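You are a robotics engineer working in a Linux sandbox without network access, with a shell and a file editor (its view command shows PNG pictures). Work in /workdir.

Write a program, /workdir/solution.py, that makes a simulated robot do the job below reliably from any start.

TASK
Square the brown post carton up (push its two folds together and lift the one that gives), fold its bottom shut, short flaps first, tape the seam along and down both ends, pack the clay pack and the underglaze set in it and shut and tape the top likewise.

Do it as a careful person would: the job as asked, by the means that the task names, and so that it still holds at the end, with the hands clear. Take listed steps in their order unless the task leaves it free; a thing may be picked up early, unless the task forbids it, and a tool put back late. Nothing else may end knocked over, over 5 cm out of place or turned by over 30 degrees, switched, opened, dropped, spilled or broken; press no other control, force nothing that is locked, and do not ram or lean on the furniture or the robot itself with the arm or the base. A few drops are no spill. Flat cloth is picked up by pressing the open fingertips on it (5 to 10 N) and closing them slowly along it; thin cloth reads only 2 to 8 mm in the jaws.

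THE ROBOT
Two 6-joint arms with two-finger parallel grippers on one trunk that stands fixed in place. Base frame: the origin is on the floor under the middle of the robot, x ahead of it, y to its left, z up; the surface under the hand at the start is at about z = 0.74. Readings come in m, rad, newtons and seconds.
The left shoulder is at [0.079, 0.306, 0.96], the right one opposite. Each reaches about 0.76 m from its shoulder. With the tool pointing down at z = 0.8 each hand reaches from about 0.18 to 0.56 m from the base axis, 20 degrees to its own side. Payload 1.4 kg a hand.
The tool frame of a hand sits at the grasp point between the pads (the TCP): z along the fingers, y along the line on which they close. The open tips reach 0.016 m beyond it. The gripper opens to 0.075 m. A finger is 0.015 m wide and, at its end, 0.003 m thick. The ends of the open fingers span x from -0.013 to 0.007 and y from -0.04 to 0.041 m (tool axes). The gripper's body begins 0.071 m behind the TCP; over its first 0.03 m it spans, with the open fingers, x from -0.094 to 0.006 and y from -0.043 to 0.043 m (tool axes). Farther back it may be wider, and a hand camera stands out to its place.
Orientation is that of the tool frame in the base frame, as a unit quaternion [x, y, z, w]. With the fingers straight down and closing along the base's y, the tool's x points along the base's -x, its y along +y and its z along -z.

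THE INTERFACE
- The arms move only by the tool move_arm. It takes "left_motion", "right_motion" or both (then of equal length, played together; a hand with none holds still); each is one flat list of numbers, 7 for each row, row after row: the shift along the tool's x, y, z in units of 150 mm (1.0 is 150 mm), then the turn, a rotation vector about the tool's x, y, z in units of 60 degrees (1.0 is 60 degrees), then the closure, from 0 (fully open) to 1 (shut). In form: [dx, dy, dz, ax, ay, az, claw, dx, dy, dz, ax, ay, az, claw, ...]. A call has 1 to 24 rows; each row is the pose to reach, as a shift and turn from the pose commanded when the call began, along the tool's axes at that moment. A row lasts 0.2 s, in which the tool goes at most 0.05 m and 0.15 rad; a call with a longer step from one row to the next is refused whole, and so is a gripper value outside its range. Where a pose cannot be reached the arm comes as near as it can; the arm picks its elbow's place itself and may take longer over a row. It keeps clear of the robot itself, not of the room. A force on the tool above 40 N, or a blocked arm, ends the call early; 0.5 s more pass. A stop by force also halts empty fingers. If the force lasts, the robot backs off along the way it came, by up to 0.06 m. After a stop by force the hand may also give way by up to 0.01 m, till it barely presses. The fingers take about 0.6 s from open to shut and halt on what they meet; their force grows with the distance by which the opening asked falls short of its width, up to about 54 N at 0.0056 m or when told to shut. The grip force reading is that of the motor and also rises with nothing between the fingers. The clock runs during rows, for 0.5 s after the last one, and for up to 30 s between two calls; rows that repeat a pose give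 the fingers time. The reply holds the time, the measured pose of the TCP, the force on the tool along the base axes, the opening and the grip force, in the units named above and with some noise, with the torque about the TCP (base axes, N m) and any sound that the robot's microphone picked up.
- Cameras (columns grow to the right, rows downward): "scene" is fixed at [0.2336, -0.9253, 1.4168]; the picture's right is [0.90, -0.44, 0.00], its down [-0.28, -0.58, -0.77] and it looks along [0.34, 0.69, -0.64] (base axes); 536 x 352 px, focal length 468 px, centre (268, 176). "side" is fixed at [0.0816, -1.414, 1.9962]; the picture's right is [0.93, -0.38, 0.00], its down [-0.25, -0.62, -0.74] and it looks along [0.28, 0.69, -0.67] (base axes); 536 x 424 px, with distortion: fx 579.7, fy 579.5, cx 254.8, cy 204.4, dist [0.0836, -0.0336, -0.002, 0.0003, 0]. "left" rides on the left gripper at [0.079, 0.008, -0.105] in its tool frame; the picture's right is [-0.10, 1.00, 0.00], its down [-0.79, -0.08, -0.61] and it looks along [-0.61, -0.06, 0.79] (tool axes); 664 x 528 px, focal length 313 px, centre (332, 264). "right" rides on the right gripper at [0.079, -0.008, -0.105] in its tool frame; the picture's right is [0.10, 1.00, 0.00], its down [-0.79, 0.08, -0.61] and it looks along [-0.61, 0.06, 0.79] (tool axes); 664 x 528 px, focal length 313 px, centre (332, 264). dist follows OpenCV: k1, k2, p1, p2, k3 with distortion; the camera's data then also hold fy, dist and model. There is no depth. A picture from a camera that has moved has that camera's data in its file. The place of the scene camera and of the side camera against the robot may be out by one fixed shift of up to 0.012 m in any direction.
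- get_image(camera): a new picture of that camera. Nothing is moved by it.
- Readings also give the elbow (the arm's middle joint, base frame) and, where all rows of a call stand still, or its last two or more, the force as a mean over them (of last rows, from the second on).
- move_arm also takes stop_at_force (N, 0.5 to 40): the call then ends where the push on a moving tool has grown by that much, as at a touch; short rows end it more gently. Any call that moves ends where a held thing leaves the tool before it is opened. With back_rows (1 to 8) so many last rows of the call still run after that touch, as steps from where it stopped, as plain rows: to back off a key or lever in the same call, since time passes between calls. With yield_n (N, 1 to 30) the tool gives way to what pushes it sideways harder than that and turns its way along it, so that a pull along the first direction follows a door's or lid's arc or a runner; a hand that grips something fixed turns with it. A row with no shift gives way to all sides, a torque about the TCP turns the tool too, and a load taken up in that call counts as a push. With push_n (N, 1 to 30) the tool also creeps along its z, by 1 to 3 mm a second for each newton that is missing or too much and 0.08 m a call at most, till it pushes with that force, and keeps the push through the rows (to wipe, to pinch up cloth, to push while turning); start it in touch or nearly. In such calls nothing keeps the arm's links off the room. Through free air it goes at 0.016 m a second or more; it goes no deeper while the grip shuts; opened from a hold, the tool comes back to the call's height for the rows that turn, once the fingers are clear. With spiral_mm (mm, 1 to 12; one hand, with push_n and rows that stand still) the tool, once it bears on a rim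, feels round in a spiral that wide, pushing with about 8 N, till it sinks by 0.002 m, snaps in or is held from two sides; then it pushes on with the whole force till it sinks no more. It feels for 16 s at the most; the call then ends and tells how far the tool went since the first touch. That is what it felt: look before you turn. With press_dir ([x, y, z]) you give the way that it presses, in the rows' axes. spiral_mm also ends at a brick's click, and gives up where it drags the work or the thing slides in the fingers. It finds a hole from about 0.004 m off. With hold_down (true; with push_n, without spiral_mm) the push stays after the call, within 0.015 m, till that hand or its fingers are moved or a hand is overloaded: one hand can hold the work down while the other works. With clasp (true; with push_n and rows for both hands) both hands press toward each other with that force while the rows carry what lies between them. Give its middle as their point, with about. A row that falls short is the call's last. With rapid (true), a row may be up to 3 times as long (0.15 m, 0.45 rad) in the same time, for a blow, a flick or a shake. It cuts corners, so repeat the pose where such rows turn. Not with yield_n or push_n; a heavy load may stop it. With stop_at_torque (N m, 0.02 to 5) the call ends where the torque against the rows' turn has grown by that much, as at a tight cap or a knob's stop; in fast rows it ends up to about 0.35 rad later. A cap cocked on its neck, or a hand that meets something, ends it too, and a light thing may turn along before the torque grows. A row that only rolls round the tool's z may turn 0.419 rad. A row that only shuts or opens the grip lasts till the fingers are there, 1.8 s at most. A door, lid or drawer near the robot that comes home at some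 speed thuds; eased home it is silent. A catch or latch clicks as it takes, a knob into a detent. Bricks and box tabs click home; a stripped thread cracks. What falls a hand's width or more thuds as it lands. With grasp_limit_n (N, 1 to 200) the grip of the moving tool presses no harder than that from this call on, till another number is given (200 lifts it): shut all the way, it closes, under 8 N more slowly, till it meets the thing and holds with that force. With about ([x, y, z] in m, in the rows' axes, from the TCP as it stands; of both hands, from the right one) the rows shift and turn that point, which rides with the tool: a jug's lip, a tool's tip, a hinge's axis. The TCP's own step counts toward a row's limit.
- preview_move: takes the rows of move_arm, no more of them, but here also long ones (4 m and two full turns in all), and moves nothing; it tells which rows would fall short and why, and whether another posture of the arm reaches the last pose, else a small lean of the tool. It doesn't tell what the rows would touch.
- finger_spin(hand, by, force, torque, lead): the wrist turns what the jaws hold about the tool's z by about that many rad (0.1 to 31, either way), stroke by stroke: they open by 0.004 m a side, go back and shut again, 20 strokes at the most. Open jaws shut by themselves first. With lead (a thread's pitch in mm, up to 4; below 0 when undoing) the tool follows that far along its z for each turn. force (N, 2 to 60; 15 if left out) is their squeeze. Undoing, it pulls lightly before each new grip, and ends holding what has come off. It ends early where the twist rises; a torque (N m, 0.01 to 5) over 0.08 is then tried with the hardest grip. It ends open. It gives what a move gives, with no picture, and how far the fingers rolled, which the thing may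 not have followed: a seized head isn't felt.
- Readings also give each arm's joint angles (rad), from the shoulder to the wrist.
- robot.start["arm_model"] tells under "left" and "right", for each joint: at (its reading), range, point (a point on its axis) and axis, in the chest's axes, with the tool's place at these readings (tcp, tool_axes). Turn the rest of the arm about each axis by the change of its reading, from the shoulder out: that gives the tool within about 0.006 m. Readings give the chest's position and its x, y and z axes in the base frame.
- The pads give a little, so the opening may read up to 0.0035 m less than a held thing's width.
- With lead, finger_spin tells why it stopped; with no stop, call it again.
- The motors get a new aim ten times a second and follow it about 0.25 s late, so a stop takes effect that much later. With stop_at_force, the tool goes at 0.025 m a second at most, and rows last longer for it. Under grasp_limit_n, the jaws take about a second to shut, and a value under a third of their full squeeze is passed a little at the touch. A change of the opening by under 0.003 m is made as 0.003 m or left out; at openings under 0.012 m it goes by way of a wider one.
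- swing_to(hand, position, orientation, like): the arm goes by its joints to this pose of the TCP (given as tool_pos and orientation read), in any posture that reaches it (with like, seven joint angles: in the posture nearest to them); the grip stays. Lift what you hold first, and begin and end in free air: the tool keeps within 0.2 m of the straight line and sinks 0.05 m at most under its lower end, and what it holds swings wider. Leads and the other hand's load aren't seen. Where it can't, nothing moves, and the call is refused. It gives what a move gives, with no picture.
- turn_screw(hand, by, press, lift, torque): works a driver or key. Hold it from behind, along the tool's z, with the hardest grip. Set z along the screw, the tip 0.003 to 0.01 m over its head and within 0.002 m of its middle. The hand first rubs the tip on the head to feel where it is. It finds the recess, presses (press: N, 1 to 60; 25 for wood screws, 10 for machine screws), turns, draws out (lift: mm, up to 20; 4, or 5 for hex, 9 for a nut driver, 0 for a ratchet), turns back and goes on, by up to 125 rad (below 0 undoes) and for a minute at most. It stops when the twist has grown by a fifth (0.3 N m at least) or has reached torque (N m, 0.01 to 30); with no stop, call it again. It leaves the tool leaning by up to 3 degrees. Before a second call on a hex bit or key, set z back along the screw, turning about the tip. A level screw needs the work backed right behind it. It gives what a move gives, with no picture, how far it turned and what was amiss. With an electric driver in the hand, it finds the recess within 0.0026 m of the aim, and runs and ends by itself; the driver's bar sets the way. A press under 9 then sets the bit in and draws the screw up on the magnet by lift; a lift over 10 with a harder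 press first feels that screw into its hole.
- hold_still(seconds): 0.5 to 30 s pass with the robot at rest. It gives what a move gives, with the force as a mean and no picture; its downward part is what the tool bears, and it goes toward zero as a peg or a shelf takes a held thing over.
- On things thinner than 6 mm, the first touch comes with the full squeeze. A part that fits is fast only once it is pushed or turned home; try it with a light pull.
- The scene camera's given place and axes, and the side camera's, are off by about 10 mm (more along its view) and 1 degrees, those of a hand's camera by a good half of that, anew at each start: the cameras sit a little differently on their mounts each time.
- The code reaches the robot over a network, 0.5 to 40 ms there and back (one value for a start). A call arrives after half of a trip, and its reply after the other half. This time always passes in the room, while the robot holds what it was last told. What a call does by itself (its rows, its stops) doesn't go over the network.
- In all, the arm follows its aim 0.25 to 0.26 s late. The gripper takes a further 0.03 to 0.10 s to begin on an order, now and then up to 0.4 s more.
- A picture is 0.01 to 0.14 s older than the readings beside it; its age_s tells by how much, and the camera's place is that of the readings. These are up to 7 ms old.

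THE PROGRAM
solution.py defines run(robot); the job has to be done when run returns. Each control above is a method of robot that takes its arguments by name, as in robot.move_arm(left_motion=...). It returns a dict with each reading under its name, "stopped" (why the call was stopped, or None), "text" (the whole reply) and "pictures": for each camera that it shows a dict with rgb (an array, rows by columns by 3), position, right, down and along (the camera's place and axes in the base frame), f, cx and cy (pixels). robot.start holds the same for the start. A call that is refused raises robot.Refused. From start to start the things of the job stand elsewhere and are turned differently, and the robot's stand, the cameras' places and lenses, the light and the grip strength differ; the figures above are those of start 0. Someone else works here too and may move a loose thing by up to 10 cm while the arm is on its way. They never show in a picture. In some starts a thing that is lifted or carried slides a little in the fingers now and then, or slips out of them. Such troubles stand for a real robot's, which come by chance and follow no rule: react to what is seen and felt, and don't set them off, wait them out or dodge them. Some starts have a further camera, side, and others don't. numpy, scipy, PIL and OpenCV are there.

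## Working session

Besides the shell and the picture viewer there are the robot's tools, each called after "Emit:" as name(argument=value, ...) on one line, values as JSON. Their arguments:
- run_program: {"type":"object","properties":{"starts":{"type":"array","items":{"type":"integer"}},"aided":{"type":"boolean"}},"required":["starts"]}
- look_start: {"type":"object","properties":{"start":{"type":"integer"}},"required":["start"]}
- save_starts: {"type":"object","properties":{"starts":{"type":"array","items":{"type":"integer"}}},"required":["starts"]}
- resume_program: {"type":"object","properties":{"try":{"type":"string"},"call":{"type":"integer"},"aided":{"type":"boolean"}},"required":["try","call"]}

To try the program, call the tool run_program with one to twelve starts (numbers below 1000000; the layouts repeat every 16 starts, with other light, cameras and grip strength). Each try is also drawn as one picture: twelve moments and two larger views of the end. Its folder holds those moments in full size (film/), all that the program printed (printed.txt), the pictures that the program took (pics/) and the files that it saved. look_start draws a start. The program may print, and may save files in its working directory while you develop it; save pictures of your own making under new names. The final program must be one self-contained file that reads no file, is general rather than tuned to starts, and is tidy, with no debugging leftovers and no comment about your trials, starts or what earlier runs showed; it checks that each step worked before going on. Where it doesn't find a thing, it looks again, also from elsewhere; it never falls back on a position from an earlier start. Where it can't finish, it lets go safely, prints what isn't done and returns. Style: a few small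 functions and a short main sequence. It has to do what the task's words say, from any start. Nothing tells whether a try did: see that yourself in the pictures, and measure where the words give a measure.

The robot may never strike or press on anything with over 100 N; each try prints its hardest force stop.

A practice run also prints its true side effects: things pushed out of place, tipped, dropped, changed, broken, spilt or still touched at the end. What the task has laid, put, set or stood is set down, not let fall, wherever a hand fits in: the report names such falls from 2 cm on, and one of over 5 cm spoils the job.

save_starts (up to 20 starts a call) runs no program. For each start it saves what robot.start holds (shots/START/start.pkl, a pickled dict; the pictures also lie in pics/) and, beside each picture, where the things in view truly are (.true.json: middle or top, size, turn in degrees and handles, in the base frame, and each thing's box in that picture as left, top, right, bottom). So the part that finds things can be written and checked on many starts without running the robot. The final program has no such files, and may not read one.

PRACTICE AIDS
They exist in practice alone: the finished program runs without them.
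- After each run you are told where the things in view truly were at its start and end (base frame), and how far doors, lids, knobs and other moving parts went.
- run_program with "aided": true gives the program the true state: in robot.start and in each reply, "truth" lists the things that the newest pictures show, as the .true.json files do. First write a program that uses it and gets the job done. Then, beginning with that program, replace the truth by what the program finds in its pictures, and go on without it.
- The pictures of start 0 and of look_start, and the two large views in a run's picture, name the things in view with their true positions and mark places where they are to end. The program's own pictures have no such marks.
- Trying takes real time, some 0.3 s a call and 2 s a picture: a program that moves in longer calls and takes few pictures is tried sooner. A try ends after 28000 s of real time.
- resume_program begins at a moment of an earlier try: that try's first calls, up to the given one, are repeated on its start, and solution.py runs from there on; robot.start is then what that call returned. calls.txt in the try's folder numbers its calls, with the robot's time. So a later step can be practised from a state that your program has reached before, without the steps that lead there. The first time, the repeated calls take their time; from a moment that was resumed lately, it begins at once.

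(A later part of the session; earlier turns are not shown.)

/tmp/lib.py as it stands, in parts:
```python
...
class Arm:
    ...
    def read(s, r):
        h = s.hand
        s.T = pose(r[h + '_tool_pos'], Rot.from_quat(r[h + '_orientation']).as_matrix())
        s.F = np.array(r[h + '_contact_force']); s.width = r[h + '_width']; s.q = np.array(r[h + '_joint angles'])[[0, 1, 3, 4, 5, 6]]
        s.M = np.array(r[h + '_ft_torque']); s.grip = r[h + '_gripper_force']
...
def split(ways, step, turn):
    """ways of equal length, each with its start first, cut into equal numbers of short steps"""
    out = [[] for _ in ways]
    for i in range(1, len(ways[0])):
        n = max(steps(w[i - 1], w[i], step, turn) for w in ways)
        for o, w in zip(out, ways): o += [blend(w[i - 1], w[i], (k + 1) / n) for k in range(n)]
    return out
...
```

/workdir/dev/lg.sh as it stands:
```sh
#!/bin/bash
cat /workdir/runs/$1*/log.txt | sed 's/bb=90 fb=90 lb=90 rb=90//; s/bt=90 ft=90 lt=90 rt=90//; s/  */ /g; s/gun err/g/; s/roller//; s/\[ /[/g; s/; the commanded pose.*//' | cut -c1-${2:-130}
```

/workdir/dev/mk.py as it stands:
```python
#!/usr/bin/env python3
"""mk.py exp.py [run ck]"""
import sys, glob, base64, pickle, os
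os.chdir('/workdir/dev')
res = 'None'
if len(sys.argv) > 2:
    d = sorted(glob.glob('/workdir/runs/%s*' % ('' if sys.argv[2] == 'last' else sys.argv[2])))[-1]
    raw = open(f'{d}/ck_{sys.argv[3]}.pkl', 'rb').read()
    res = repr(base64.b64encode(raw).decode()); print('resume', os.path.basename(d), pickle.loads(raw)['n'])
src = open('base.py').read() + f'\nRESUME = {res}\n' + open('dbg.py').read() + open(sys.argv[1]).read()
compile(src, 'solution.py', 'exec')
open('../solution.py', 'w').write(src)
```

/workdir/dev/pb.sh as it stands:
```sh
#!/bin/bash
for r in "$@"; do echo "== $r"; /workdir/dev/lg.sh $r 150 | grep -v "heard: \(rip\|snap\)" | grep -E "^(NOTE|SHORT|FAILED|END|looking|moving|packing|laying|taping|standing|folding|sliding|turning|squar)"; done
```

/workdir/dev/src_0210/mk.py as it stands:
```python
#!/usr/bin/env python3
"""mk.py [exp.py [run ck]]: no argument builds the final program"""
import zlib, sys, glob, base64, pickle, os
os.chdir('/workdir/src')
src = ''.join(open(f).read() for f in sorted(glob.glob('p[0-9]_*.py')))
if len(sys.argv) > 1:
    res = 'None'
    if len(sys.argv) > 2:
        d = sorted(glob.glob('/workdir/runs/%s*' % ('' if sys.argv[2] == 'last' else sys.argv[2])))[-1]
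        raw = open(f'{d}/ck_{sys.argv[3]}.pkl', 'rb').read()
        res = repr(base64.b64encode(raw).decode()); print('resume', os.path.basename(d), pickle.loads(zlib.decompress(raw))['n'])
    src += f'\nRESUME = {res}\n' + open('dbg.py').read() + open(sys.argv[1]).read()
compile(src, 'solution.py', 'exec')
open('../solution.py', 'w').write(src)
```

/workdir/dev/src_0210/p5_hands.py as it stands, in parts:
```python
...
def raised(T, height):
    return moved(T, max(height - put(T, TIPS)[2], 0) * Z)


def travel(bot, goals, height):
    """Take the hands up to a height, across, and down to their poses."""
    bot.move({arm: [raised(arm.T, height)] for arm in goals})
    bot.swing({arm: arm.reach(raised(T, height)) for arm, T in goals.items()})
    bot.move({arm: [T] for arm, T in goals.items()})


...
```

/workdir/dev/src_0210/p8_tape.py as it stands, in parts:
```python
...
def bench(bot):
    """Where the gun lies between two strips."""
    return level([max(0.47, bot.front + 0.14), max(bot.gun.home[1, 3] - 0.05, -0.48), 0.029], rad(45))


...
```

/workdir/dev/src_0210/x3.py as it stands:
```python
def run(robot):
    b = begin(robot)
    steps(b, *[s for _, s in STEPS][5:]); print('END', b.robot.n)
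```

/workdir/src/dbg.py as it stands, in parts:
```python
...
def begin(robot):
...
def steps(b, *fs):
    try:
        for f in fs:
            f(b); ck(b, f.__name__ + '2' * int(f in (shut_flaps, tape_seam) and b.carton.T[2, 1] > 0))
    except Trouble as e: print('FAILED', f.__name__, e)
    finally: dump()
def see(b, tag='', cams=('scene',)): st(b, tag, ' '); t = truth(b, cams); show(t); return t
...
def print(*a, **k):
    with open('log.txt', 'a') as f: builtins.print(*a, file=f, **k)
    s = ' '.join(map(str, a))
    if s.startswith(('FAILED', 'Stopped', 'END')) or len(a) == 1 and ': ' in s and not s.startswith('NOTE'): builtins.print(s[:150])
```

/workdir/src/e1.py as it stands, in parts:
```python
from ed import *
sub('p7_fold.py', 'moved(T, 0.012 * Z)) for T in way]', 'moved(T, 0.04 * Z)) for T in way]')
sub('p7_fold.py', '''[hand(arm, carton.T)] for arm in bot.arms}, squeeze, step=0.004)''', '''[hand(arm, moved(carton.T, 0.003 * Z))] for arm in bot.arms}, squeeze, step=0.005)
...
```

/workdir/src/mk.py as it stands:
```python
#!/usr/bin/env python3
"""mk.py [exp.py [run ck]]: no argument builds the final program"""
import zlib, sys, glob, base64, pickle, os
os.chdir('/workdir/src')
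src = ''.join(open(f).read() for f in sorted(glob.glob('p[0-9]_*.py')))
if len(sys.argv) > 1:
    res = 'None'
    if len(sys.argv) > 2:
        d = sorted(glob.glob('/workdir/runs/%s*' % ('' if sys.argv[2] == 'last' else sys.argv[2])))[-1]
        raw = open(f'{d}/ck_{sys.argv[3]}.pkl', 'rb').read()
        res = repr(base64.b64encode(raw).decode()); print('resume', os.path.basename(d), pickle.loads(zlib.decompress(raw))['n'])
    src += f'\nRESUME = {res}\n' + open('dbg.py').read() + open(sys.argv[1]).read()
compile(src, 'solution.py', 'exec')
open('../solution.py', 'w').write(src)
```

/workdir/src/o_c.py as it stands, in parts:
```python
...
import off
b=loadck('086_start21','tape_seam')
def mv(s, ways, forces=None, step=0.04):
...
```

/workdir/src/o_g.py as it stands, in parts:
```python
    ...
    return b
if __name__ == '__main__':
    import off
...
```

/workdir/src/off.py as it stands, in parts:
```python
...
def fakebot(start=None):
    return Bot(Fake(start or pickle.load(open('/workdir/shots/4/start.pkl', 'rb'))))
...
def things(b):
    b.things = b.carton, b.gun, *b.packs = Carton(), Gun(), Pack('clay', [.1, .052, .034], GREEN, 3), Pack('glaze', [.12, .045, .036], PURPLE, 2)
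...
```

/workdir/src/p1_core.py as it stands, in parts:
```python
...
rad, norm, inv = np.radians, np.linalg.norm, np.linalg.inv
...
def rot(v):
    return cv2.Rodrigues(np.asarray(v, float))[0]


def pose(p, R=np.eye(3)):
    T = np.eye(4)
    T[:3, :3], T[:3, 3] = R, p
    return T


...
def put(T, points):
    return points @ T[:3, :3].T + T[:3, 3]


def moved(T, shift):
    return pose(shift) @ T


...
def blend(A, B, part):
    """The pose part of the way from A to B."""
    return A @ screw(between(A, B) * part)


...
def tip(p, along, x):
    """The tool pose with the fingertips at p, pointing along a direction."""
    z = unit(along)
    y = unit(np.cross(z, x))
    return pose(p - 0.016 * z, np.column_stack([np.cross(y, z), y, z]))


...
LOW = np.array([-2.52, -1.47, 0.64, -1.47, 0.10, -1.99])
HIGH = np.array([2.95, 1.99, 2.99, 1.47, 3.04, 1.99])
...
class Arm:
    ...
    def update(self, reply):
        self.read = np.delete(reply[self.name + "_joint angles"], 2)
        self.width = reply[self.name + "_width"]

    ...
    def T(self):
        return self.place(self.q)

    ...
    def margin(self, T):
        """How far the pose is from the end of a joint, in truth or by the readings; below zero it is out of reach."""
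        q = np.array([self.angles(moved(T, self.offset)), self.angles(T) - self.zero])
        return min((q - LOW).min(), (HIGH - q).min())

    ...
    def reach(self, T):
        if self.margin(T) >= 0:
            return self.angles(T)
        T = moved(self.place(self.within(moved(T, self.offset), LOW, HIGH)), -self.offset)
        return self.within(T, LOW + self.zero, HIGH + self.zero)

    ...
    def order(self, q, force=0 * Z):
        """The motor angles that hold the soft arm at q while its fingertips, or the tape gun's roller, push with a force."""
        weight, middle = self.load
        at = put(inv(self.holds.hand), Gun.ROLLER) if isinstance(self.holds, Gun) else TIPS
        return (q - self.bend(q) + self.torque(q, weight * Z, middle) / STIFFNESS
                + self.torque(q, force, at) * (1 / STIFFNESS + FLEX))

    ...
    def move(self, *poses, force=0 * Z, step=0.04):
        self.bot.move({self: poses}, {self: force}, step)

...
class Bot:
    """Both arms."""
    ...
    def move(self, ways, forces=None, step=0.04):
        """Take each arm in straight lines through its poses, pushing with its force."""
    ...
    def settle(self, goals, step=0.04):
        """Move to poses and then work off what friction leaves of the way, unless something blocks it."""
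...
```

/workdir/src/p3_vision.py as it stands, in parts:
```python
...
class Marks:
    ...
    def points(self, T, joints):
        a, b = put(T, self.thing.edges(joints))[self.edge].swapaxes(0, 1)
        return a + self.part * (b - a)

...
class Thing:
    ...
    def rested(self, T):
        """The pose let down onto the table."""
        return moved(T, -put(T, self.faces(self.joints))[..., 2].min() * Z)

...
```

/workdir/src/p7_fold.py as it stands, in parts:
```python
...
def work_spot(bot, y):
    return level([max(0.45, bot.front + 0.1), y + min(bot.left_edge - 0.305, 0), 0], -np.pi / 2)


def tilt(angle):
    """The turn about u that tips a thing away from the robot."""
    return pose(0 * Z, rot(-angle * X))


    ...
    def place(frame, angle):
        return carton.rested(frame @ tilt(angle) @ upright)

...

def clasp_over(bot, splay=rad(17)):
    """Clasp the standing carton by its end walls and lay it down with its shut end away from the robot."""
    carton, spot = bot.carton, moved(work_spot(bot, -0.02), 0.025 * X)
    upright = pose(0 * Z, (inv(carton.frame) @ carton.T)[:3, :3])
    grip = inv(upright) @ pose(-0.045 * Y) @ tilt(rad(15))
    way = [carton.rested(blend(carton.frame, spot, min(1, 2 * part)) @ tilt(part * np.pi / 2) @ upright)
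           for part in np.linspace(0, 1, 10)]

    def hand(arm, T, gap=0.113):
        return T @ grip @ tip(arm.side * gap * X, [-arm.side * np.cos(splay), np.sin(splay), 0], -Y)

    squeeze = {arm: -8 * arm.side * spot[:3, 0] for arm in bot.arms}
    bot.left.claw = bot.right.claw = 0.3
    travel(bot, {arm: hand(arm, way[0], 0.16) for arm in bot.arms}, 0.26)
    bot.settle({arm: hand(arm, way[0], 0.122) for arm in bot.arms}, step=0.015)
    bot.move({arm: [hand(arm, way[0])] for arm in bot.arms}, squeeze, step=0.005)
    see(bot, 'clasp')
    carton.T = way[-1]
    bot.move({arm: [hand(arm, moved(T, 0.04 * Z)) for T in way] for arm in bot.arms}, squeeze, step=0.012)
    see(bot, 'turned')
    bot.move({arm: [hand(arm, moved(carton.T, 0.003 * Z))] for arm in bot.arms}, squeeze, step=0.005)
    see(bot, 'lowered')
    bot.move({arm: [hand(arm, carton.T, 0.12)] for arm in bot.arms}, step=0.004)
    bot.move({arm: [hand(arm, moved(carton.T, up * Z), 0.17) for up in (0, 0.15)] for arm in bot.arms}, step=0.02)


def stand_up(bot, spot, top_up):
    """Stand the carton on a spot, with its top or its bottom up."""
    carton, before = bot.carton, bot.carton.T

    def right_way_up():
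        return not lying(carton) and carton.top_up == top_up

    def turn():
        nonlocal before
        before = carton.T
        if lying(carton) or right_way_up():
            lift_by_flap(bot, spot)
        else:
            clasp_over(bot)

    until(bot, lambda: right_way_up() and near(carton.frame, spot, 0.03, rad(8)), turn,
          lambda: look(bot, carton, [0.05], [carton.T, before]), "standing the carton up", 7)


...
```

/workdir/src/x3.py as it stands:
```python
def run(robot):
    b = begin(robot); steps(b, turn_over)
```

```bash
cd /workdir/src; cat > /tmp/e.py <<'EOF'
import re
s = open('p7_fold.py').read()
a = s.index('def clasp_over'); b = s.index('def stand_up')
s = s[:a] + '''def clasp_over(bot):
    """Clasp the standing carton by its end walls, off its middle, and lift it till it tips away and lies down."""
    carton, spot = bot.carton, moved(work_spot(bot, -0.02), 0.06 * X)
    start = carton.frame @ pose(-0.043 * Y)

    def hands(part, up, gap=0.113):
        return {arm: blend(start, spot, part) @ tip([arm.side * gap, 0, up], [-arm.side, 0.3, -0.3], -Z) for arm in bot.arms}

    def clasp(*points, step):
        bot.move({arm: [hands(*p)[arm] for p in points] for arm in bot.arms},
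                 {arm: -7 * arm.side * blend(start, spot, points[-1][0])[:3, 0] for arm in bot.arms}, step)

    bot.left.claw = bot.right.claw = 1.0
    travel(bot, hands(0, 0.117, 0.16), 0.26)
    bot.settle(hands(0, 0.117, 0.122), step=0.015)
    clasp((0, 0.117), step=0.005)
    see(bot, 'clasp')
    carton.T = carton.rested(spot @ tilt(np.pi / 2) @ inv(carton.frame) @ carton.T)
    carton.T[:2, 3] = spot[:2, 3]
    clasp((0.15, 0.15), (0.4, 0.175), (0.6, 0.18), step=0.008)
    see(bot, 'turned')
    clasp((0.8, 0.155), (1, 0.118), step=0.008)
    see(bot, 'lowered')
    bot.move({arm: [T] for arm, T in hands(1, 0.118, 0.125).items()}, step=0.004)
    bot.move({arm: [hands(1, up, 0.17)[arm] for up in (0.118, 0.26)] for arm in bot.arms}, step=0.02)


''' + s[b:]
open('p7_fold.py', 'w').write(s)
EOF
python3 /tmp/e.py; python3 mk.py x3.py 086_start9 tape_seam; ../dev/pb.sh 086_start9
```

```text
resume 086_start9 401
== 086_start9
SHORT left 73 [-3. 2. -5.] F [6. -3. -1.] [25. 67. 54. 29. 70. -31.] [-0. -1.2 0.8 -0.6 0.2 -0.2]
FAILED turn_over the carton was not found
END 437 704
```

Emit:
resume_program(try="086_start9", call=401, aided=true)

```text
start 9: the program ran to its end; ended at 689 s after 36 calls; force stops 0; side effects: none; picture: runs/091_start9/film.png
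truly, at the start (base frame, m): brown post carton middle [0.483, -0.185, 0.742], turned -93.0 degrees; clay pack middle [0.453, 0.053, 0.757], turned -46.0 degrees; brown post carton inside top [0.439, -0.183, 0.818], turned -93.0 degrees; underglaze set middle [0.576, 0.015, 0.758], turned 119.0 degrees; brown post carton front bottom flap middle [0.395, -0.181, 0.742], turned to 0.0 degrees (shut 90.0, open 0.0); brown post carton left bottom flap middle [0.4, -0.146, 0.748], turned to 0.0 degrees (shut 90.0, open 0.0); brown post carton back bottom flap middle [0.387, -0.33, 0.751], turned to 0.0 degrees (shut 90.0, open 0.0); brown post carton right bottom flap middle [0.39, -0.366, 0.744], turned to -0.0 degrees (shut 90.0, open 0.0); brown post carton left wall middle [0.485, -0.15, 0.748], turned to 2.0 degrees (shut 90.0, open 0.0); brown post carton back wall middle [0.476, -0.335, 0.751], turned to 178.0 degrees (shut 90.0, open 0.0); brown post carton right wall middle [0.474, -0.37, 0.744], turned to 2.0 degrees (shut 90.0, open 0.0); brown post carton left top flap middle [0.57, -0.154, 0.748], turned to 0.0 degrees (shut 90.0, open 0.0); brown post carton front top flap middle [0.572, -0.189, 0.742], turned to 0.0 degrees (shut 90.0, open 0.0); brown post carton back top flap middle [0.565, -0.339, 0.751], turned to 0.0 degrees (shut 90.0, open 0.0); brown post carton right top flap middle [0.559, -0.374, 0.744], turned to -0.0 degrees (shut 90.0, open 0.0)
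truly, at the end (base frame, m): brown post carton middle [0.379, 0.02, 0.792], turned 90.0 degrees; clay pack middle [0.403, 0.25, 0.757], turned -90.0 degrees; brown post carton inside top [0.455, 0.021, 0.748], turned 90.0 degrees; underglaze set middle [0.502, 0.251, 0.758], turned 91.0 degrees; brown post carton right top flap middle [0.454, 0.132, 0.877], turned to -0.0 degrees (shut 90.0, open 0.0); brown post carton left top flap middle [0.456, -0.092, 0.877], turned to 0.0 degrees (shut 90.0, open 0.0); brown post carton front top flap middle [0.379, 0.02, 0.881], turned to 1.2 degrees (shut 90.0, open 0.0); brown post carton right wall middle [0.455, 0.132, 0.792], turned to 90.6 degrees (shut 90.0, open 0.0); brown post carton left wall middle [0.456, -0.092, 0.792], turned to 90.6 degrees (shut 90.0, open 0.0); brown post carton right bottom flap middle [0.454, 0.094, 0.746], turned to 89.9 degrees (shut 90.0, open 0.0); brown post carton back top flap middle [0.532, 0.02, 0.881], turned to 0.6 degrees (shut 90.0, open 0.0); brown post carton left bottom flap middle [0.456, -0.053, 0.746], turned to 89.9 degrees (shut 90.0, open 0.0); brown post carton front bottom flap middle [0.417, 0.021, 0.742], turned to 90.2 degrees (shut 90.0, open 0.0); red tape gun middle [0.485, -0.488, 0.769], turned 45.0 degrees; brown post carton back wall middle [0.532, 0.02, 0.792], turned to 89.4 degrees (shut 90.0, open 0.0)
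truly, parts that move: brown post carton front bottom flap turns from 90 (shut) to 0 (open) degrees: 0 at the start, 0 to 90.3 on the way, 90.2 at the end; brown post carton left bottom flap turns from 90 (shut) to 0 (open) degrees: 0 at the start, 0 to 90 on the way, 89.9 at the end; brown post carton back bottom flap turns from 90 (shut) to 0 (open) degrees: 0 at the start, 0 to 90.3 on the way, 90.2 at the end; brown post carton right bottom flap turns from 90 (shut) to 0 (open) degrees: -0 at the start, -0 to 90 on the way, 89.9 at the end; brown post carton left wall turns from 90 (shut) to 0 (open) degrees: 2 at the start, 2 to 90.6 on the way, 90.6 at the end; brown post carton back wall turns from 90 (shut) to 0 (open) degrees: 178 at the start, 89.4 to 178 on the way, 89.4 at the end; brown post carton right wall turns from 90 (shut) to 0 (open) degrees: 2 at the start, 2 to 90.6 on the way, 90.6 at the end; brown post carton left top flap turns from 90 (shut) to 0 (open) degrees: 0 at the start, 0 to 0 on the way, 0 at the end
```

```bash
cd /workdir; dev/lg.sh 091_start9 160
```

```text
clasp L [417 111 123] F[-1 10 4] R [391 -115 117] F[-3 -10 2] lw=91 | [0.528, -0.015, 0.866] y84 t90 
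turned L [475 100 177] F[-2 8 -1] R [464 -126 175] F[-2 -7 0] lw=91 | [0.532, -0.013, 0.814] y88 t28 
lowered L [514 92 120] F[0 9 1] R [517 -133 123] F[-2 -7 1] lw=91 | [0.517, -0.019, 0.742] y90 t0 
fit 419 carton 1 f0.96 s0.60 [517 -20 78] y90 err [0 -1 0] y 90.0 [91 90 90 90 90 0 0 0 0]
 true bb=90 lb=90 rb=90 lw=91 | [0.517, -0.019, 0.742] y90 t0 
fit 419 carton 1 f0.92 s0.35 [469 -21 127] y90 err [28 -2 125] y 90.0 [88 90 90 90 90 0 0 0 0]
 true bb=90 lb=90 rb=90 lw=91 | [0.517, -0.019, 0.742] y90 t0 
pinch 0.0027 L [282 227 313] F[1 1 1] R [422 -24 176] F[0 0 2] bt=-9 lw=91 | [0.511, -0.014, 0.746] y89 t4 
hung L [282 226 312] F[0 0 1] R [507 10 192] F[-6 -3 -3] lw=91 | [0.384, 0.017, 0.793] y89 t75 
down L [282 226 312] F[0 1 0] R [534 12 156] F[0 0 1] bt=12 lw=91 | [0.394, 0.021, 0.793] y89 t89 
fit 437 carton 1 f0.97 s0.70 [456 20 54] y90 err [0 0 2] y 90.0 [89 90 90 90 90 0 0 0 0]
 true fb=90 lb=90 rb=90 lw=91 | [0.379, 0.02, 0.792] y90 t90 
fit 437 carton 0 f0.94 s0.24 [517 -20 78] y90 err [138 -40 -50] y 90.0 [91 90 90 90 90 0 0 0 0]
 true fb=90 lb=90 rb=90 lw=91 | [0.379, 0.02, 0.792] y90 t90 
CK turn_over 437 t 688
```

```bash
cd /workdir/src; cat > /tmp/e.py <<'EOF'
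s = open('p7_fold.py').read()
s = s.replace('''    start = carton.frame @ pose(-0.043 * Y)
''', '''    start, upright = carton.frame @ pose(-0.043 * Y), pose(0 * Z, (inv(carton.frame) @ carton.T)[:3, :3])
''').replace('''    carton.T = carton.rested(spot @ tilt(np.pi / 2) @ inv(carton.frame) @ carton.T)
    carton.T[:2, 3] = spot[:2, 3]
''', '''    carton.T = carton.rested(spot @ tilt(np.pi / 2) @ upright)
''')
open('p7_fold.py', 'w').write(s)
EOF
python3 /tmp/e.py; cd ..; dev/lg.sh 086_start3/ 125 | grep -v "^ true\|heard: \(rip\|snap\)" | sed -n '/CK shut_flaps/,$p' | head -120
```

```text
cat: '/workdir/runs/086_start3/*/log.txt': No such file or directory
```

```bash
cd /workdir; sed -i 's#runs/\$1\*/log.txt#runs/$1/log.txt#' dev/lg.sh; dev/lg.sh 086_start3 125 | grep -v "^ true\|heard: \(rip\|snap\)" | sed -n '/CK shut_flaps/,$p' | head -120
```

```text
CK shut_flaps 222 t 388
CK short_222 222 t 388
fit 224 tape g 1 f0.84 s0.75 [562 -580 29] y10 err [8 1 0] y 10.0 
fit 228 tape g 1 f0.93 s0.77 [563 -584 20] y11 err [9 -3 -9] y 10.0 
fit 247 tape g 1 f0.85 s0.64 [493 -483 29] y47 err [5 0 0] y 45.0 
held L [462 40 182] F[0 0 13] R [280 -495 312] F[-1 -1 1] lw=92 | [0.383, -0.032, 0.866] y-90 t90 
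fit 263 tape g 1 f0.95 s0.67 [492 -484 29] y45 err [4 -1 0] y 45.0 
NOTE 273 stopped in row 24 (right hand): the arm was blocked
taping: stopped in row 24 (right hand): the arm was blocked
fit 298 carton 1 f0.96 s0.63 [463 -22 127] y-90 err [3 -4 1] y -90.0 [92 50 96 46 95 0 0 0 0]
fit 301 carton 1 f0.98 s0.76 [463 -18 127] y-91 err [3 0 1] y -90.0 [91 51 96 54 95 0 0 0 0]
CK short_301 301 t 497
fit 303 tape g 1 f0.84 s0.64 [489 -482 29] y47 err [5 0 0] y 45.0 
held L [463 51 182] F[1 -1 15] R [281 -501 310] F[0 1 -2] lw=89 | [0.385, -0.018, 0.866] y-91 t90 
fit 319 tape g 1 f0.96 s0.73 [489 -482 28] y46 err [5 0 -1] y 45.0 
NOTE 327 stopped in row 1 (right hand): the held thing left the tool
taping: stopped in row 1 (right hand): the held thing left the tool
fit 338 carton 1 f0.98 s0.74 [465 -6 127] y-92 err [2 0 1] y -92.0 [91 51 96 54 95 0 0 0 0]
fit 341 carton 1 f0.98 s0.74 [465 -5 127] y-91 err [3 1 1] y -92.0 [90 52 96 55 95 0 0 0 0]
CK short_341 341 t 550
found 9 tape gun [487. -495. 29.] y 46.0 up [0. 0. 1.] true [0.481, -0.496, 0.769] 45.0 0
held L [463 63 182] F[2 -1 15] R [237 -396 359] F[-1 -1 1] lw=89 | [0.386, -0.004, 0.866] y-92 t90 
fit 374 tape g 1 f0.97 s0.73 [485 -499 23] y45 err [4 -3 -6] y 45.0 
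NOTE 386 stopped in row 24 (right hand): the arm was blocked
taping: stopped in row 24 (right hand): the arm was blocked
SHORT right 398 [3. -4. 4.] F [1. -3. -6.] [-49. 47. 90. 45. 70. 85.] [0.2 -0.7 -0.5 -0.2 -1.3 0.1]
fit 411 carton 1 f0.98 s0.79 [466 10 127] y-92 err [2 2 1] y -92.0 [90 52 96 55 95 0 0 0 0]
fit 414 carton 1 f0.97 s0.77 [465 8 127] y-92 err [1 0 1] y -92.0 [89 51 96 54 95 0 0 0 0]
CK short_414 414 t 706
fit 416 tape g 1 f0.84 s0.66 [486 -499 29] y47 err [5 0 0] y 45.0 
held L [466 77 182] F[2 0 15] R [280 -500 308] F[-1 2 -1] lw=88 | [0.388, 0.011, 0.866] y-92 t90 
fit 430 tape g 1 f0.96 s0.76 [485 -500 26] y46 err [4 -1 -3] y 45.0 
NOTE 439 stopped in row 24 (right hand): the arm was blocked
taping: stopped in row 24 (right hand): the arm was blocked
NOTE 442 stopped in row 6 (right hand): the arm was blocked
NOTE 446 stopped in row 5 (right hand): the held thing left the tool
fit 453 carton 1 f0.98 s0.81 [468 20 127] y-94 err [2 0 1] y -94.0 [89 51 96 54 95 0 0 0 0]
fit 456 carton 1 f0.98 s0.71 [465 22 127] y-94 err [0 2 1] y -94.0 [88 52 96 55 95 0 0 0 0]
CK short_456 456 t 763
found 3 tape gun [379. -358. 50.] y 86.0 up [0.36 -0.93 0. ] true [0.376, -0.358, 0.789] 87.0 90
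fit 468 tape g 1 f0.99 s0.79 [375 -354 50] y87 err [-1 4 1] y 87.0 
NOTE 479 stopped in row 10 (right hand): the arm was blocked
laying the tape gun in its place: stopped in row 10 (right hand): the arm was blocked
NOTE 482 stopped in row 6 (right hand): the arm was blocked
NOTE 485 stopped in row 6 (right hand): the arm was blocked
NOTE 491 heard: thud
taping: the tape gun was not found
fit 512 carton 0 f0.82 s0.48 [465 22 127] y-94 err [0 2 1] y -94.0 [88 52 96 55 95 0 0 0 0]
fit 515 carton 1 f0.89 s0.58 [466 21 127] y-94 err [1 1 1] y -94.0 [88 52 96 55 95 0 0 0 0]
fit 518 carton 1 f0.98 s0.67 [465 21 127] y-93 err [-1 1 1] y -94.0 [88 52 96 55 95 0 0 0 0]
CK short_518 518 t 915
taping: the tape gun was not found
fit 540 carton 0 f0.82 s0.53 [465 21 127] y-93 err [-1 1 1] y -94.0 [88 52 96 55 95 0 0 0 0]
fit 543 carton 1 f0.88 s0.58 [465 17 127] y-94 err [0 -2 1] y -94.0 [88 52 96 55 95 0 0 0 0]
CK strip0 543 t 996
fit 560 carton 1 f0.98 s0.55 [448 -32 127] y4 err [2 2 1] y 4.0 [88 90 90 90 90 0 0 0 0]
fit 577 carton 0 f0.66 s0.25 [454 -22 127] y90 err [-75 84 1] y 16.0 [88 90 90 90 90 0 0 0 0]
fit 580 carton 0 f0.70 s0.23 [454 -22 127] y90 err [-75 84 1] y 16.0 [88 90 90 90 90 0 0 0 0]
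fit 583 carton 0 f0.65 s0.23 [454 -22 127] y90 err [-75 84 1] y 16.0 [88 90 90 90 90 0 0 0 0]
found 6 carton [542. -628. 127.] y 53.0 up [0. -1. 0.] true [0.606, -0.106, 0.866] 16.0 90
LEAN ('left', 584) (79.5, 173.2, [0.55, -0.51, 0.29], [59.0, 5.0, -208.0, 351.0, 90.0, 0.0])
LEAN ('left', 586) (75.2, 171.6, [0.55, -0.51, 0.22], [59.0, 4.0, -192.0, 337.0, 90.0, 0.0])
LEAN ('left', 587) (74.0, 172.1, [0.55, -0.51, 0.2], [59.0, 4.0, -188.0, 332.0, 90.0, 0.0])
LEAN ('left', 588) (74.1, 172.1, [0.55, -0.51, 0.2], [59.0, 4.0, -188.0, 332.0, 90.0, 0.0])
LEAN ('left', 589) (74.1, 172.1, [0.55, -0.51, 0.2], [59.0, 4.0, -188.0, 332.0, 90.0, 0.0])
LEAN ('left', 590) (74.3, 172.1, [0.55, -0.51, 0.2], [59.0, 4.0, -188.0, 332.0, 90.0, 0.0])
LEAN ('left', 591) (73.4, 172.8, [0.55, -0.51, 0.19], [59.0, 5.0, -186.0, 329.0, 90.0, 0.0])
LEAN ('right', 591) (10.8, 0.3, [0.53, -0.73, 0.19], [-45.0, 69.0, 9.0, 69.0, 90.0, 0.0])
LEAN ('left', 593) (73.7, 172.5, [0.55, -0.51, 0.19], [59.0, 4.0, -187.0, 331.0, 90.0, 0.0])
LEAN ('right', 593) (11.3, 0.3, [0.53, -0.73, 0.19], [-45.0, 69.0, 8.0, 70.0, 90.0, 0.0])
LEAN ('left', 594) (64.2, 97.7, [0.53, -0.43, 0.19], [58.0, 145.0, -135.0, 138.0, 90.0, 0.0])
LEAN ('left', 595) (34.8, 1.3, [0.49, -0.28, 0.19], [54.0, 103.0, -49.0, 94.0, 90.0, 0.0])
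fit 602 carton 0 f0.64 s0.27 [454 -22 127] y90 err [-74 64 1] y 9.0 [88 90 90 90 90 0 0 0 0]
fit 605 carton 0 f0.66 s0.20 [454 -22 127] y90 err [-74 64 1] y 9.0 [88 90 90 90 90 0 0 0 0]
fit 608 carton 0 f0.63 s0.26 [454 -22 127] y90 err [-74 64 1] y 9.0 [88 90 90 90 90 0 0 0 0]
found 6 carton [543. -619. 127.] y 53.0 up [0. -1. 0.] true [0.605, -0.086, 0.866] 9.0 90
LEAN ('left', 609) (78.3, 165.8, [0.55, -0.5, 0.29], [59.0, 3.0, -203.0, 348.0, 90.0, 0.0])
LEAN ('left', 611) (73.9, 164.2, [0.55, -0.5, 0.22], [59.0, 2.0, -187.0, 333.0, 90.0, 0.0])
LEAN ('left', 612) (72.7, 164.8, [0.55, -0.5, 0.2], [59.0, 3.0, -183.0, 328.0, 90.0, 0.0])
LEAN ('left', 613) (72.9, 164.8, [0.55, -0.5, 0.2], [59.0, 3.0, -183.0, 328.0, 90.0, 0.0])
LEAN ('left', 614) (72.8, 164.8, [0.55, -0.5, 0.2], [59.0, 3.0, -183.0, 328.0, 90.0, 0.0])
LEAN ('left', 615) (72.8, 164.8, [0.55, -0.5, 0.2], [59.0, 3.0, -183.0, 328.0, 90.0, 0.0])
LEAN ('left', 616) (72.1, 165.4, [0.55, -0.5, 0.19], [59.0, 5.0, -180.0, 324.0, 90.0, 0.0])
LEAN ('right', 616) (9.8, 0.3, [0.53, -0.72, 0.19], [-44.0, 68.0, 11.0, 68.0, 90.0, 0.0])
LEAN ('left', 618) (72.4, 165.1, [0.55, -0.5, 0.19], [59.0, 4.0, -182.0, 326.0, 90.0, 0.0])
LEAN ('right', 618) (10.3, 0.3, [0.53, -0.72, 0.19], [-44.0, 68.0, 10.0, 69.0, 90.0, 0.0])
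LEAN ('left', 619) (64.1, 91.3, [0.53, -0.43, 0.19], [58.0, 144.0, -131.0, 135.0, 90.0, 0.0])
LEAN ('left', 620) (33.5, 1.2, [0.49, -0.28, 0.19], [54.0, 101.0, -46.0, 93.0, 90.0, 0.0])
fit 627 carton 0 f0.65 s0.29 [454 -22 127] y90 err [-74 64 1] y 9.0 [88 90 90 90 90 0 0 0 0]
fit 630 carton 0 f0.66 s0.21 [454 -22 127] y90 err [-74 64 1] y 9.0 [88 90 90 90 90 0 0 0 0]
fit 633 carton 0 f0.63 s0.27 [454 -22 127] y90 err [-74 64 1] y 9.0 [88 90 90 90 90 0 0 0 0]
found 6 carton [544. -628. 127.] y 49.0 up [0. -1. 0.] true [0.605, -0.086, 0.866] 9.0 90
LEAN ('left', 634) (80.4, 178.9, [0.56, -0.51, 0.29], [59.0, 7.0, -212.0, 354.0, 90.0, 0.0])
LEAN ('left', 636) (76.2, 177.3, [0.56, -0.51, 0.22], [59.0, 5.0, -197.0, 340.0, 90.0, 0.0])
LEAN ('left', 637) (75.1, 177.9, [0.56, -0.51, 0.2], [59.0, 5.0, -192.0, 335.0, 90.0, 0.0])
LEAN ('left', 638) (75.2, 177.9, [0.56, -0.51, 0.2], [59.0, 5.0, -192.0, 335.0, 90.0, 0.0])
LEAN ('left', 639) (75.1, 177.9, [0.56, -0.51, 0.2], [59.0, 5.0, -192.0, 335.0, 90.0, 0.0])
LEAN ('left', 640) (75.3, 177.9, [0.56, -0.51, 0.2], [59.0, 5.0, -192.0, 335.0, 90.0, 0.0])
LEAN ('left', 641) (74.3, 178.6, [0.56, -0.51, 0.19], [59.0, 5.0, -190.0, 333.0, 90.0, 0.0])
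LEAN ('right', 641) (9.8, 0.3, [0.52, -0.73, 0.19], [-45.0, 68.0, 11.0, 68.0, 90.0, 0.0])
LEAN ('left', 643) (74.7, 178.2, [0.56, -0.51, 0.19], [59.0, 5.0, -191.0, 334.0, 90.0, 0.0])
LEAN ('right', 643) (10.3, 0.3, [0.52, -0.73, 0.19], [-45.0, 68.0, 10.0, 69.0, 90.0, 0.0])
LEAN ('left', 644) (64.2, 102.5, [0.54, -0.44, 0.19], [57.0, 146.0, -138.0, 140.0, 90.0, 0.0])
LEAN ('left', 646) (35.7, 1.4, [0.5, -0.28, 0.19], [54.0, 104.0, -50.0, 95.0, 90.0, 0.0])
fit 653 carton 0 f0.64 s0.27 [454 -22 127] y90 err [-74 64 1] y 9.0 [88 90 90 90 90 0 0 0 0]
fit 656 carton 0 f0.66 s0.20 [454 -22 127] y90 err [-74 64 1] y 9.0 [88 90 90 90 90 0 0 0 0]
fit 659 carton 0 f0.63 s0.26 [454 -22 127] y90 err [-74 64 1] y 9.0 [88 90 90 90 90 0 0 0 0]
found 6 carton [531. -633. 127.] y 50.0 up [0. -1. 0.] true [0.605, -0.086, 0.866] 9.0 90
LEAN ('left', 660) (79.9, 175.5, [0.54, -0.52, 0.29], [60.0, 6.0, -210.0, 352.0, 90.0, 0.0])
LEAN ('left', 662) (75.6, 173.9, [0.54, -0.52, 0.22], [60.0, 4.0, -194.0, 338.0, 90.0, 0.0])
LEAN ('left', 663) (74.5, 174.5, [0.54, -0.52, 0.2], [60.0, 4.0, -190.0, 334.0, 90.0, 0.0])
LEAN ('left', 664) (74.5, 174.5, [0.54, -0.52, 0.2], [60.0, 4.0, -190.0, 334.0, 90.0, 0.0])
LEAN ('left', 665) (74.5, 174.5, [0.54, -0.52, 0.2], [60.0, 4.0, -190.0, 334.0, 90.0, 0.0])
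LEAN ('left', 666) (74.5, 174.5, [0.54, -0.52, 0.2], [60.0, 4.0, -190.0, 334.0, 90.0, 0.0])
LEAN ('left', 667) (73.8, 175.1, [0.54, -0.52, 0.19], [60.0, 5.0, -188.0, 331.0, 90.0, 0.0])
LEAN ('right', 667) (9.0, 0.2, [0.51, -0.73, 0.19], [-46.0, 67.0, 13.0, 67.0, 90.0, 0.0])
LEAN ('left', 669) (74.1, 174.8, [0.54, -0.52, 0.19], [60.0, 5.0, -189.0, 332.0, 90.0, 0.0])
LEAN ('right', 669) (9.5, 0.3, [0.51, -0.73, 0.19], [-46.0, 67.0, 11.0, 69.0, 90.0, 0.0])
LEAN ('left', 670) (64.2, 99.3, [0.52, -0.44, 0.19], [58.0, 146.0, -136.0, 139.0, 90.0, 0.0])
LEAN ('left', 671) (34.9, 1.3, [0.49, -0.29, 0.19], [55.0, 103.0, -49.0, 94.0, 90.0, 0.0])
```

```bash
cd /workdir; grep -n "blocked" runs/086_start3/calls.txt | head -3 | cut -c1-400; sed -n 268,280p runs/086_start3/calls.txt | cut -c1-200; ls runs/086_start3/ runs/086_start3/film
```

```text
268 445.7 s move_arm
269 446.4 s move_arm
270 448.6 s move_arm
271 449.7 s move_arm
272 450.5 s move_arm
273 456.6 s move_arm
274 457.3 s swing_to
275 458.1 s swing_to
276 459.8 s move_arm
277 461.6 s move_arm
278 462.4 s move_arm
279 467.9 s move_arm
280 469.0 s move_arm
runs/086_start3/:
calls.txt
ck_bottom_up.pkl
ck_get_bearings.pkl
ck_make_room.pkl
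ck_short.pkl
ck_short_222.pkl
ck_short_301.pkl
ck_short_341.pkl
ck_short_414.pkl
ck_short_456.pkl
ck_short_518.pkl
ck_shut_flaps.pkl
ck_square_up.pkl
ck_strip0.pkl
film
film.png
log.txt
pics
printed.txt
solution.py
views.pkl

runs/086_start3/film:
00_0s.png
01_76s.png
02_124s.png
03_196s.png
04_288s.png
05_373s.png
06_569s.png
07_678s.png
08_801s.png
09_1037s.png
10_1286s.png
11_1571s.png
```

View /workdir/runs/086_start3/film.png

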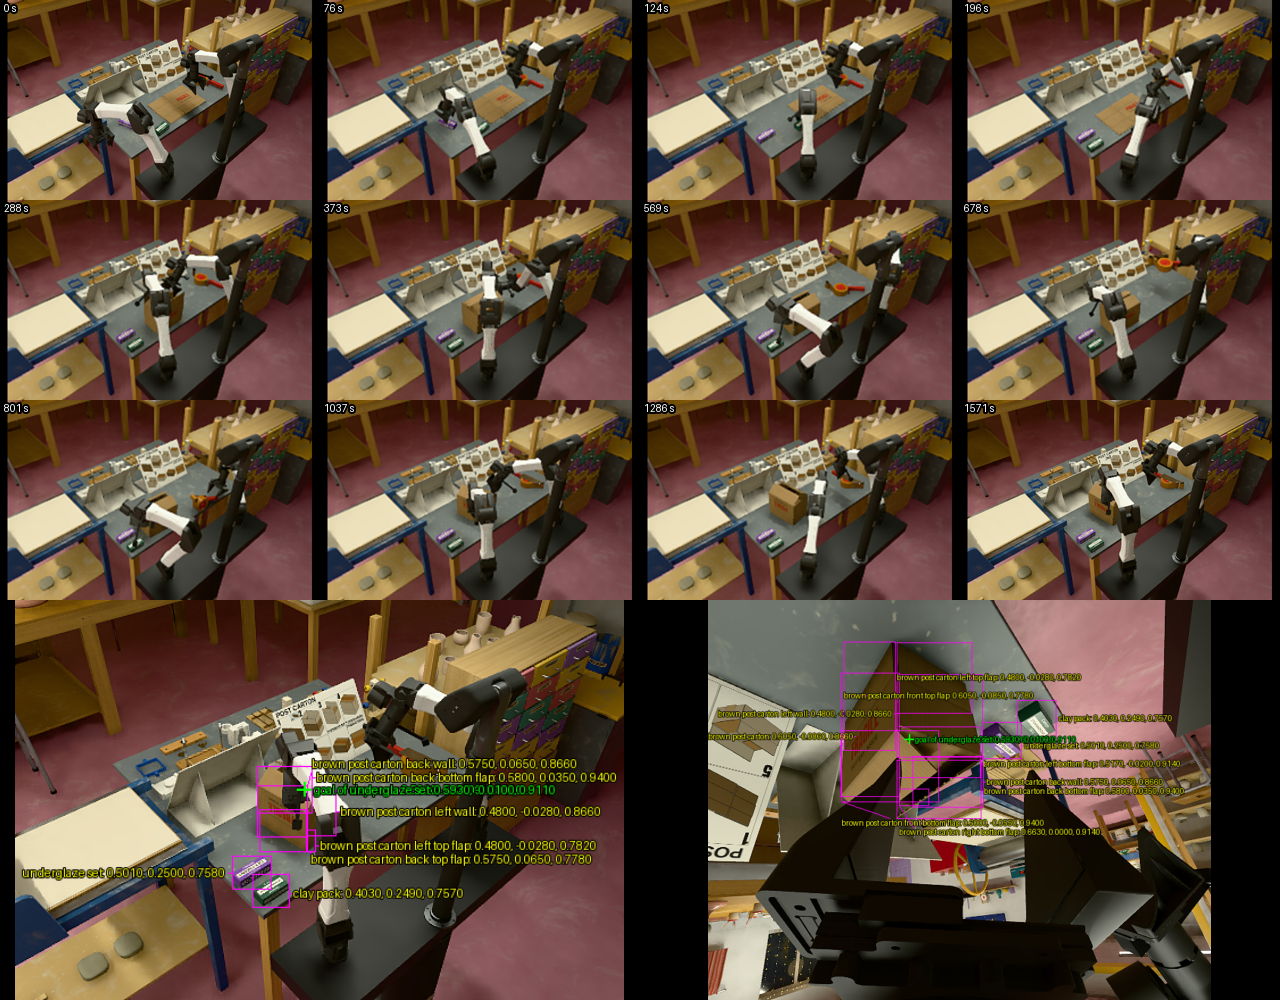

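```bash
cd /workdir/src; cat o_g.py | head -20; cat > /tmp/t.py <<'EOF'
exec(open('/workdir/src/o_g.py').read().split("if __name__")[0]) if 0 else None
import sys; sys.argv = ['x']
exec(open('/workdir/src/off.py').read())
import zlib
def loadck(run, name):
    d = pickle.loads(zlib.decompress(open(f'/workdir/runs/{run}/ck_{name}.pkl', 'rb').read())); b = fakebot(); b.__dict__.update(d['bot']); b.things = []
    for c, v in d['things']:
        t = globals()[c]; t = t.__new__(t); t.__dict__.update(v); b.things.append(t)
    b.carton, b.gun, *b.packs = b.things
    for a, s in zip(b.arms, d['arms']): a.__dict__.update(s); a.bot = b
    return b
for run, name in ('086_start3', 'short_301'), ('086_start9', 'strip0'), ('086_start21', 'strip0'):
    b = loadck(run, name); arm, gun, F = b.right, b.gun, b.carton.lid
    print(run, 'zero', np.degrees(arm.zero).round(1), b.front)
    arm.holds = gun; arm.load = gun.weight, inv(gun.hand)[:3, 3]
    def roller(u, up, lean):
        R = rot(-rad(lean) * Y) @ np.column_stack([-Z, X, -Y])
        return F @ pose([u, 0, up], R) @ pose(-gun.ROLLER) @ gun.hand
    q0 = arm.reach(raised(bench(b) @ gun.hand, 0.09)); q1 = arm.reach(roller(0.22, 0.07 - F[2, 3], -10))
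    for s in np.linspace(0, 1, 6):
        q = q0 + s * (q1 - q0); P = put(arm.place(q) @ inv(gun.hand), gun.BODY.reshape(-1, 3))
        print(np.degrees(arm.order(q)).round(), arm.place(q)[:3, 3].round(3), P.min(0).round(3), P.max(0).round(3))
    for p in (0.15, -0.06, -10), (0.12, -0.015, -4), (0.11, 0.0115, 6), (0.06, 0.0115, 16), (-0.008, 0.0115, 13):
        print('   ', np.degrees(arm.order(arm.reach(roller(*p)))).round(), round(arm.margin(roller(*p)), 2))
print(np.degrees(LOW).round(), np.degrees(HIGH).round())
EOF
python3 /tmp/t.py
```

```text
from off import *
import zlib
def loadck(r, name):
    d = pickle.loads(zlib.decompress(open(run_dir(r) + f'/ck_{name}.pkl', 'rb').read())); b = fakebot(); b.__dict__.update(d['bot']); b.things = []
    for c, v in d['things']:
        t = globals()[c]; t = t.__new__(t); t.__dict__.update(v); t.views = []; b.things.append(t)
    b.carton, b.gun, *b.packs = b.things
    for a, s in zip(b.arms, d['arms']): a.__dict__.update(s); a.bot = b; a.offset = (a.chain(MID_POSTURE)[0] - a.chain(MID_POSTURE + a.zero)[0])[:3, 3]; a.holds = None if s['holds'] is None else b.things[s['holds']]
    return b
if __name__ == '__main__':
    import off
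    b = loadck(sys.argv[1], sys.argv[2]); print('front', b.front, 'left', b.left_edge, 'right', GRID[b.table][:, 1].min() + .05, np.degrees(b.right.zero).round(1), b.right.base[:3,3])
    def pk(arm, gun, G):
        T = gun.T @ G; print('grasp', T[:3, 3], 'z', T[:3, 2], 'x', T[:3, 0], 'q', np.degrees(arm.angles(T)).round(), 'cam', put(T, np.array([0.1, 0, -0.105])), 'wrist', put(T, np.array([-0.044, 0, -0.166])))
    def cr(arm, P, *a): print('place', P[:3, 3], np.degrees(heading(P)))
    off.pick, off.carry = pk, cr
    off.shift_gun(b, off.bench(b))
086_start3 zero [ 0.2 -1.1  0.5  9.6 -2.2 -1.7] 0.3540000000000002
[-47.  37.  87.  44.  67.  90.] [ 0.456 -0.541  0.105] [ 0.389 -0.609  0.081] [ 0.641 -0.395  0.135]
[-38.  24.  98.  31.  71.  75.] [ 0.479 -0.49   0.142] [ 0.432 -0.574  0.084] [ 0.605 -0.307  0.176]
[-30.  12. 109.  18.  74.  59.] [ 0.489 -0.438  0.175] [ 0.412 -0.523  0.075] [ 0.551 -0.236  0.228]
[-21.  -1. 119.   5.  78.  43.] [ 0.49  -0.39   0.207] [ 0.403 -0.464  0.071] [ 0.517 -0.207  0.279]
[-12. -14. 130.  -9.  82.  27.] [ 0.482 -0.346  0.239] [ 0.412 -0.398  0.06 ] [ 0.508 -0.21   0.323]
[ -4. -26. 140. -23.  86.  10.] [ 0.466 -0.308  0.272] [ 0.435 -0.368  0.063] [ 0.49  -0.229  0.358]
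    [ 14. -26. 129. -11. 103.  16.] 0.72
    [ 28. -20. 113.   1. 119.  15.] 0.98
    [ 39. -10.  97.  12. 133.  11.] 0.74
    [ 52.   7.  80.  21. 148.  11.] 0.49
    [ 57.  18.  64.  29. 151.  18.] 0.44
086_start9 zero [ 0.4  0.1  0.5 -1.1  0.9 -2.9] 0.3540000000000002
[-44.  45.  75.  58.  65.  94.] [ 0.455 -0.543  0.105] [ 0.389 -0.609  0.08 ] [ 0.641 -0.395  0.134]
[-37.  33.  87.  43.  68.  78.] [ 0.477 -0.494  0.142] [ 0.43  -0.576  0.085] [ 0.606 -0.31   0.173]
[-29.  21.  99.  28.  71.  62.] [ 0.487 -0.444  0.176] [ 0.413 -0.527  0.077] [ 0.552 -0.238  0.225]
[-22.   9. 111.  13.  74.  45.] [ 0.487 -0.396  0.209] [ 0.402 -0.47   0.072] [ 0.515 -0.208  0.277]
[-14.  -3. 123.  -2.  77.  28.] [ 0.478 -0.353  0.241] [ 0.41  -0.405  0.063] [ 0.505 -0.212  0.322]
[ -7. -15. 135. -18.  79.  10.] [ 0.46  -0.314  0.274] [ 0.431 -0.374  0.063] [ 0.485 -0.234  0.358]
    [  8. -18. 126.  -6.  94.  15.] 0.77
    [ 21. -14. 111.   7. 108.  14.] 1.03
    [ 32.  -7.  97.  17. 122.   9.] 0.9
    [ 45.   8.  81.  25. 139.   7.] 0.63
    [ 50.  18.  66.  32. 142.  14.] 0.51
086_start21 zero [ 0.   0.4  0.8 -2.6  0.4 -4.2] 0.24600000000000008
[-45.  43.  79.  58.  66.  94.] [ 0.432 -0.541  0.105] [ 0.365 -0.609  0.085] [ 0.617 -0.395  0.139]
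[-38.  32.  90.  43.  68.  78.] [ 0.458 -0.494  0.139] [ 0.409 -0.577  0.085] [ 0.585 -0.311  0.174]
[-30.  20. 101.  28.  71.  62.] [ 0.473 -0.446  0.171] [ 0.396 -0.529  0.075] [ 0.535 -0.241  0.224]
[-22.   9. 112.  13.  73.  46.] [ 0.478 -0.399  0.203] [ 0.39  -0.473  0.069] [ 0.503 -0.211  0.274]
[-15.  -2. 123.  -2.  76.  28.] [ 0.475 -0.354  0.236] [ 0.403 -0.406  0.061] [ 0.498 -0.213  0.32 ]
[ -7. -13. 135. -18.  79.  11.] [ 0.462 -0.312  0.272] [ 0.428 -0.373  0.063] [ 0.483 -0.233  0.358]
    [  8. -17. 125.  -6.  93.  16.] 0.78
    [ 20. -14. 111.   7. 107.  15.] 1.03
    [ 31.  -7.  97.  17. 121.  10.] 0.91
    [ 45.   8.  82.  25. 138.   8.] 0.64
    [ 50.  17.  68.  32. 141.  14.] 0.53
[-144.  -84.   37.  -84.    6. -114.] [169. 114. 171.  84. 174. 114.]
```

```bash
cd /workdir/src; cat > x5.py <<'EOF'
_call = Bot.call
def call(s, tool, **a):
    r = _call(s, tool, **a)
    if s.right.holds:
        R = s.right
        print(s.robot.n, tool, len(a.get('right_motion', [])) // 7, 'read', np.degrees(R.read).round(), 'sent0', np.degrees(R.sent).round(), 'F', r['right_contact_force'], r['stopped'])
        if r['stopped']: print(r['text'][:330].replace('\n', ' | ')); see(s)
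    return r
Bot.call = call
_send2 = Bot.send
def send(s, orders, **k):
    try: _send2(s, orders, **k)
    finally:
        if s.right.holds and s.right in orders: print('   goal', np.degrees(orders[s.right][-1]).round(), 'order(q)', np.degrees(s.right.order(s.right.q)).round())
Bot.send = send
def run(robot):
    b = begin(robot); steps(b, lay_strip)
EOF
python3 mk.py x5.py 086_start3 short_301; ls -d ../runs/086_start3*
```

```text
../runs/086_start3
../runs/086_start30Traceback (most recent call last):
  File "/workdir/src/mk.py", line 10, in <module>
    raw = open(f'{d}/ck_{sys.argv[3]}.pkl', 'rb').read()
          ~~~~^^^^^^^^^^^^^^^^^^^^^^^^^^^^^^^^^^^
FileNotFoundError: [Errno 2] No such file or directory: '/workdir/runs/086_start30/ck_short_301.pkl'
```

```bash
cd /workdir/src; sed -i "s#d = sorted(glob.glob('/workdir/runs/%s\*' % ('' if sys.argv\[2\] == 'last' else sys.argv\[2\])))\[-1\]#d = '/workdir/runs/' + sys.argv[2]#" mk.py; python3 mk.py x5.py 086_start3 short_301
```

```text
resume 086_start3 301
```

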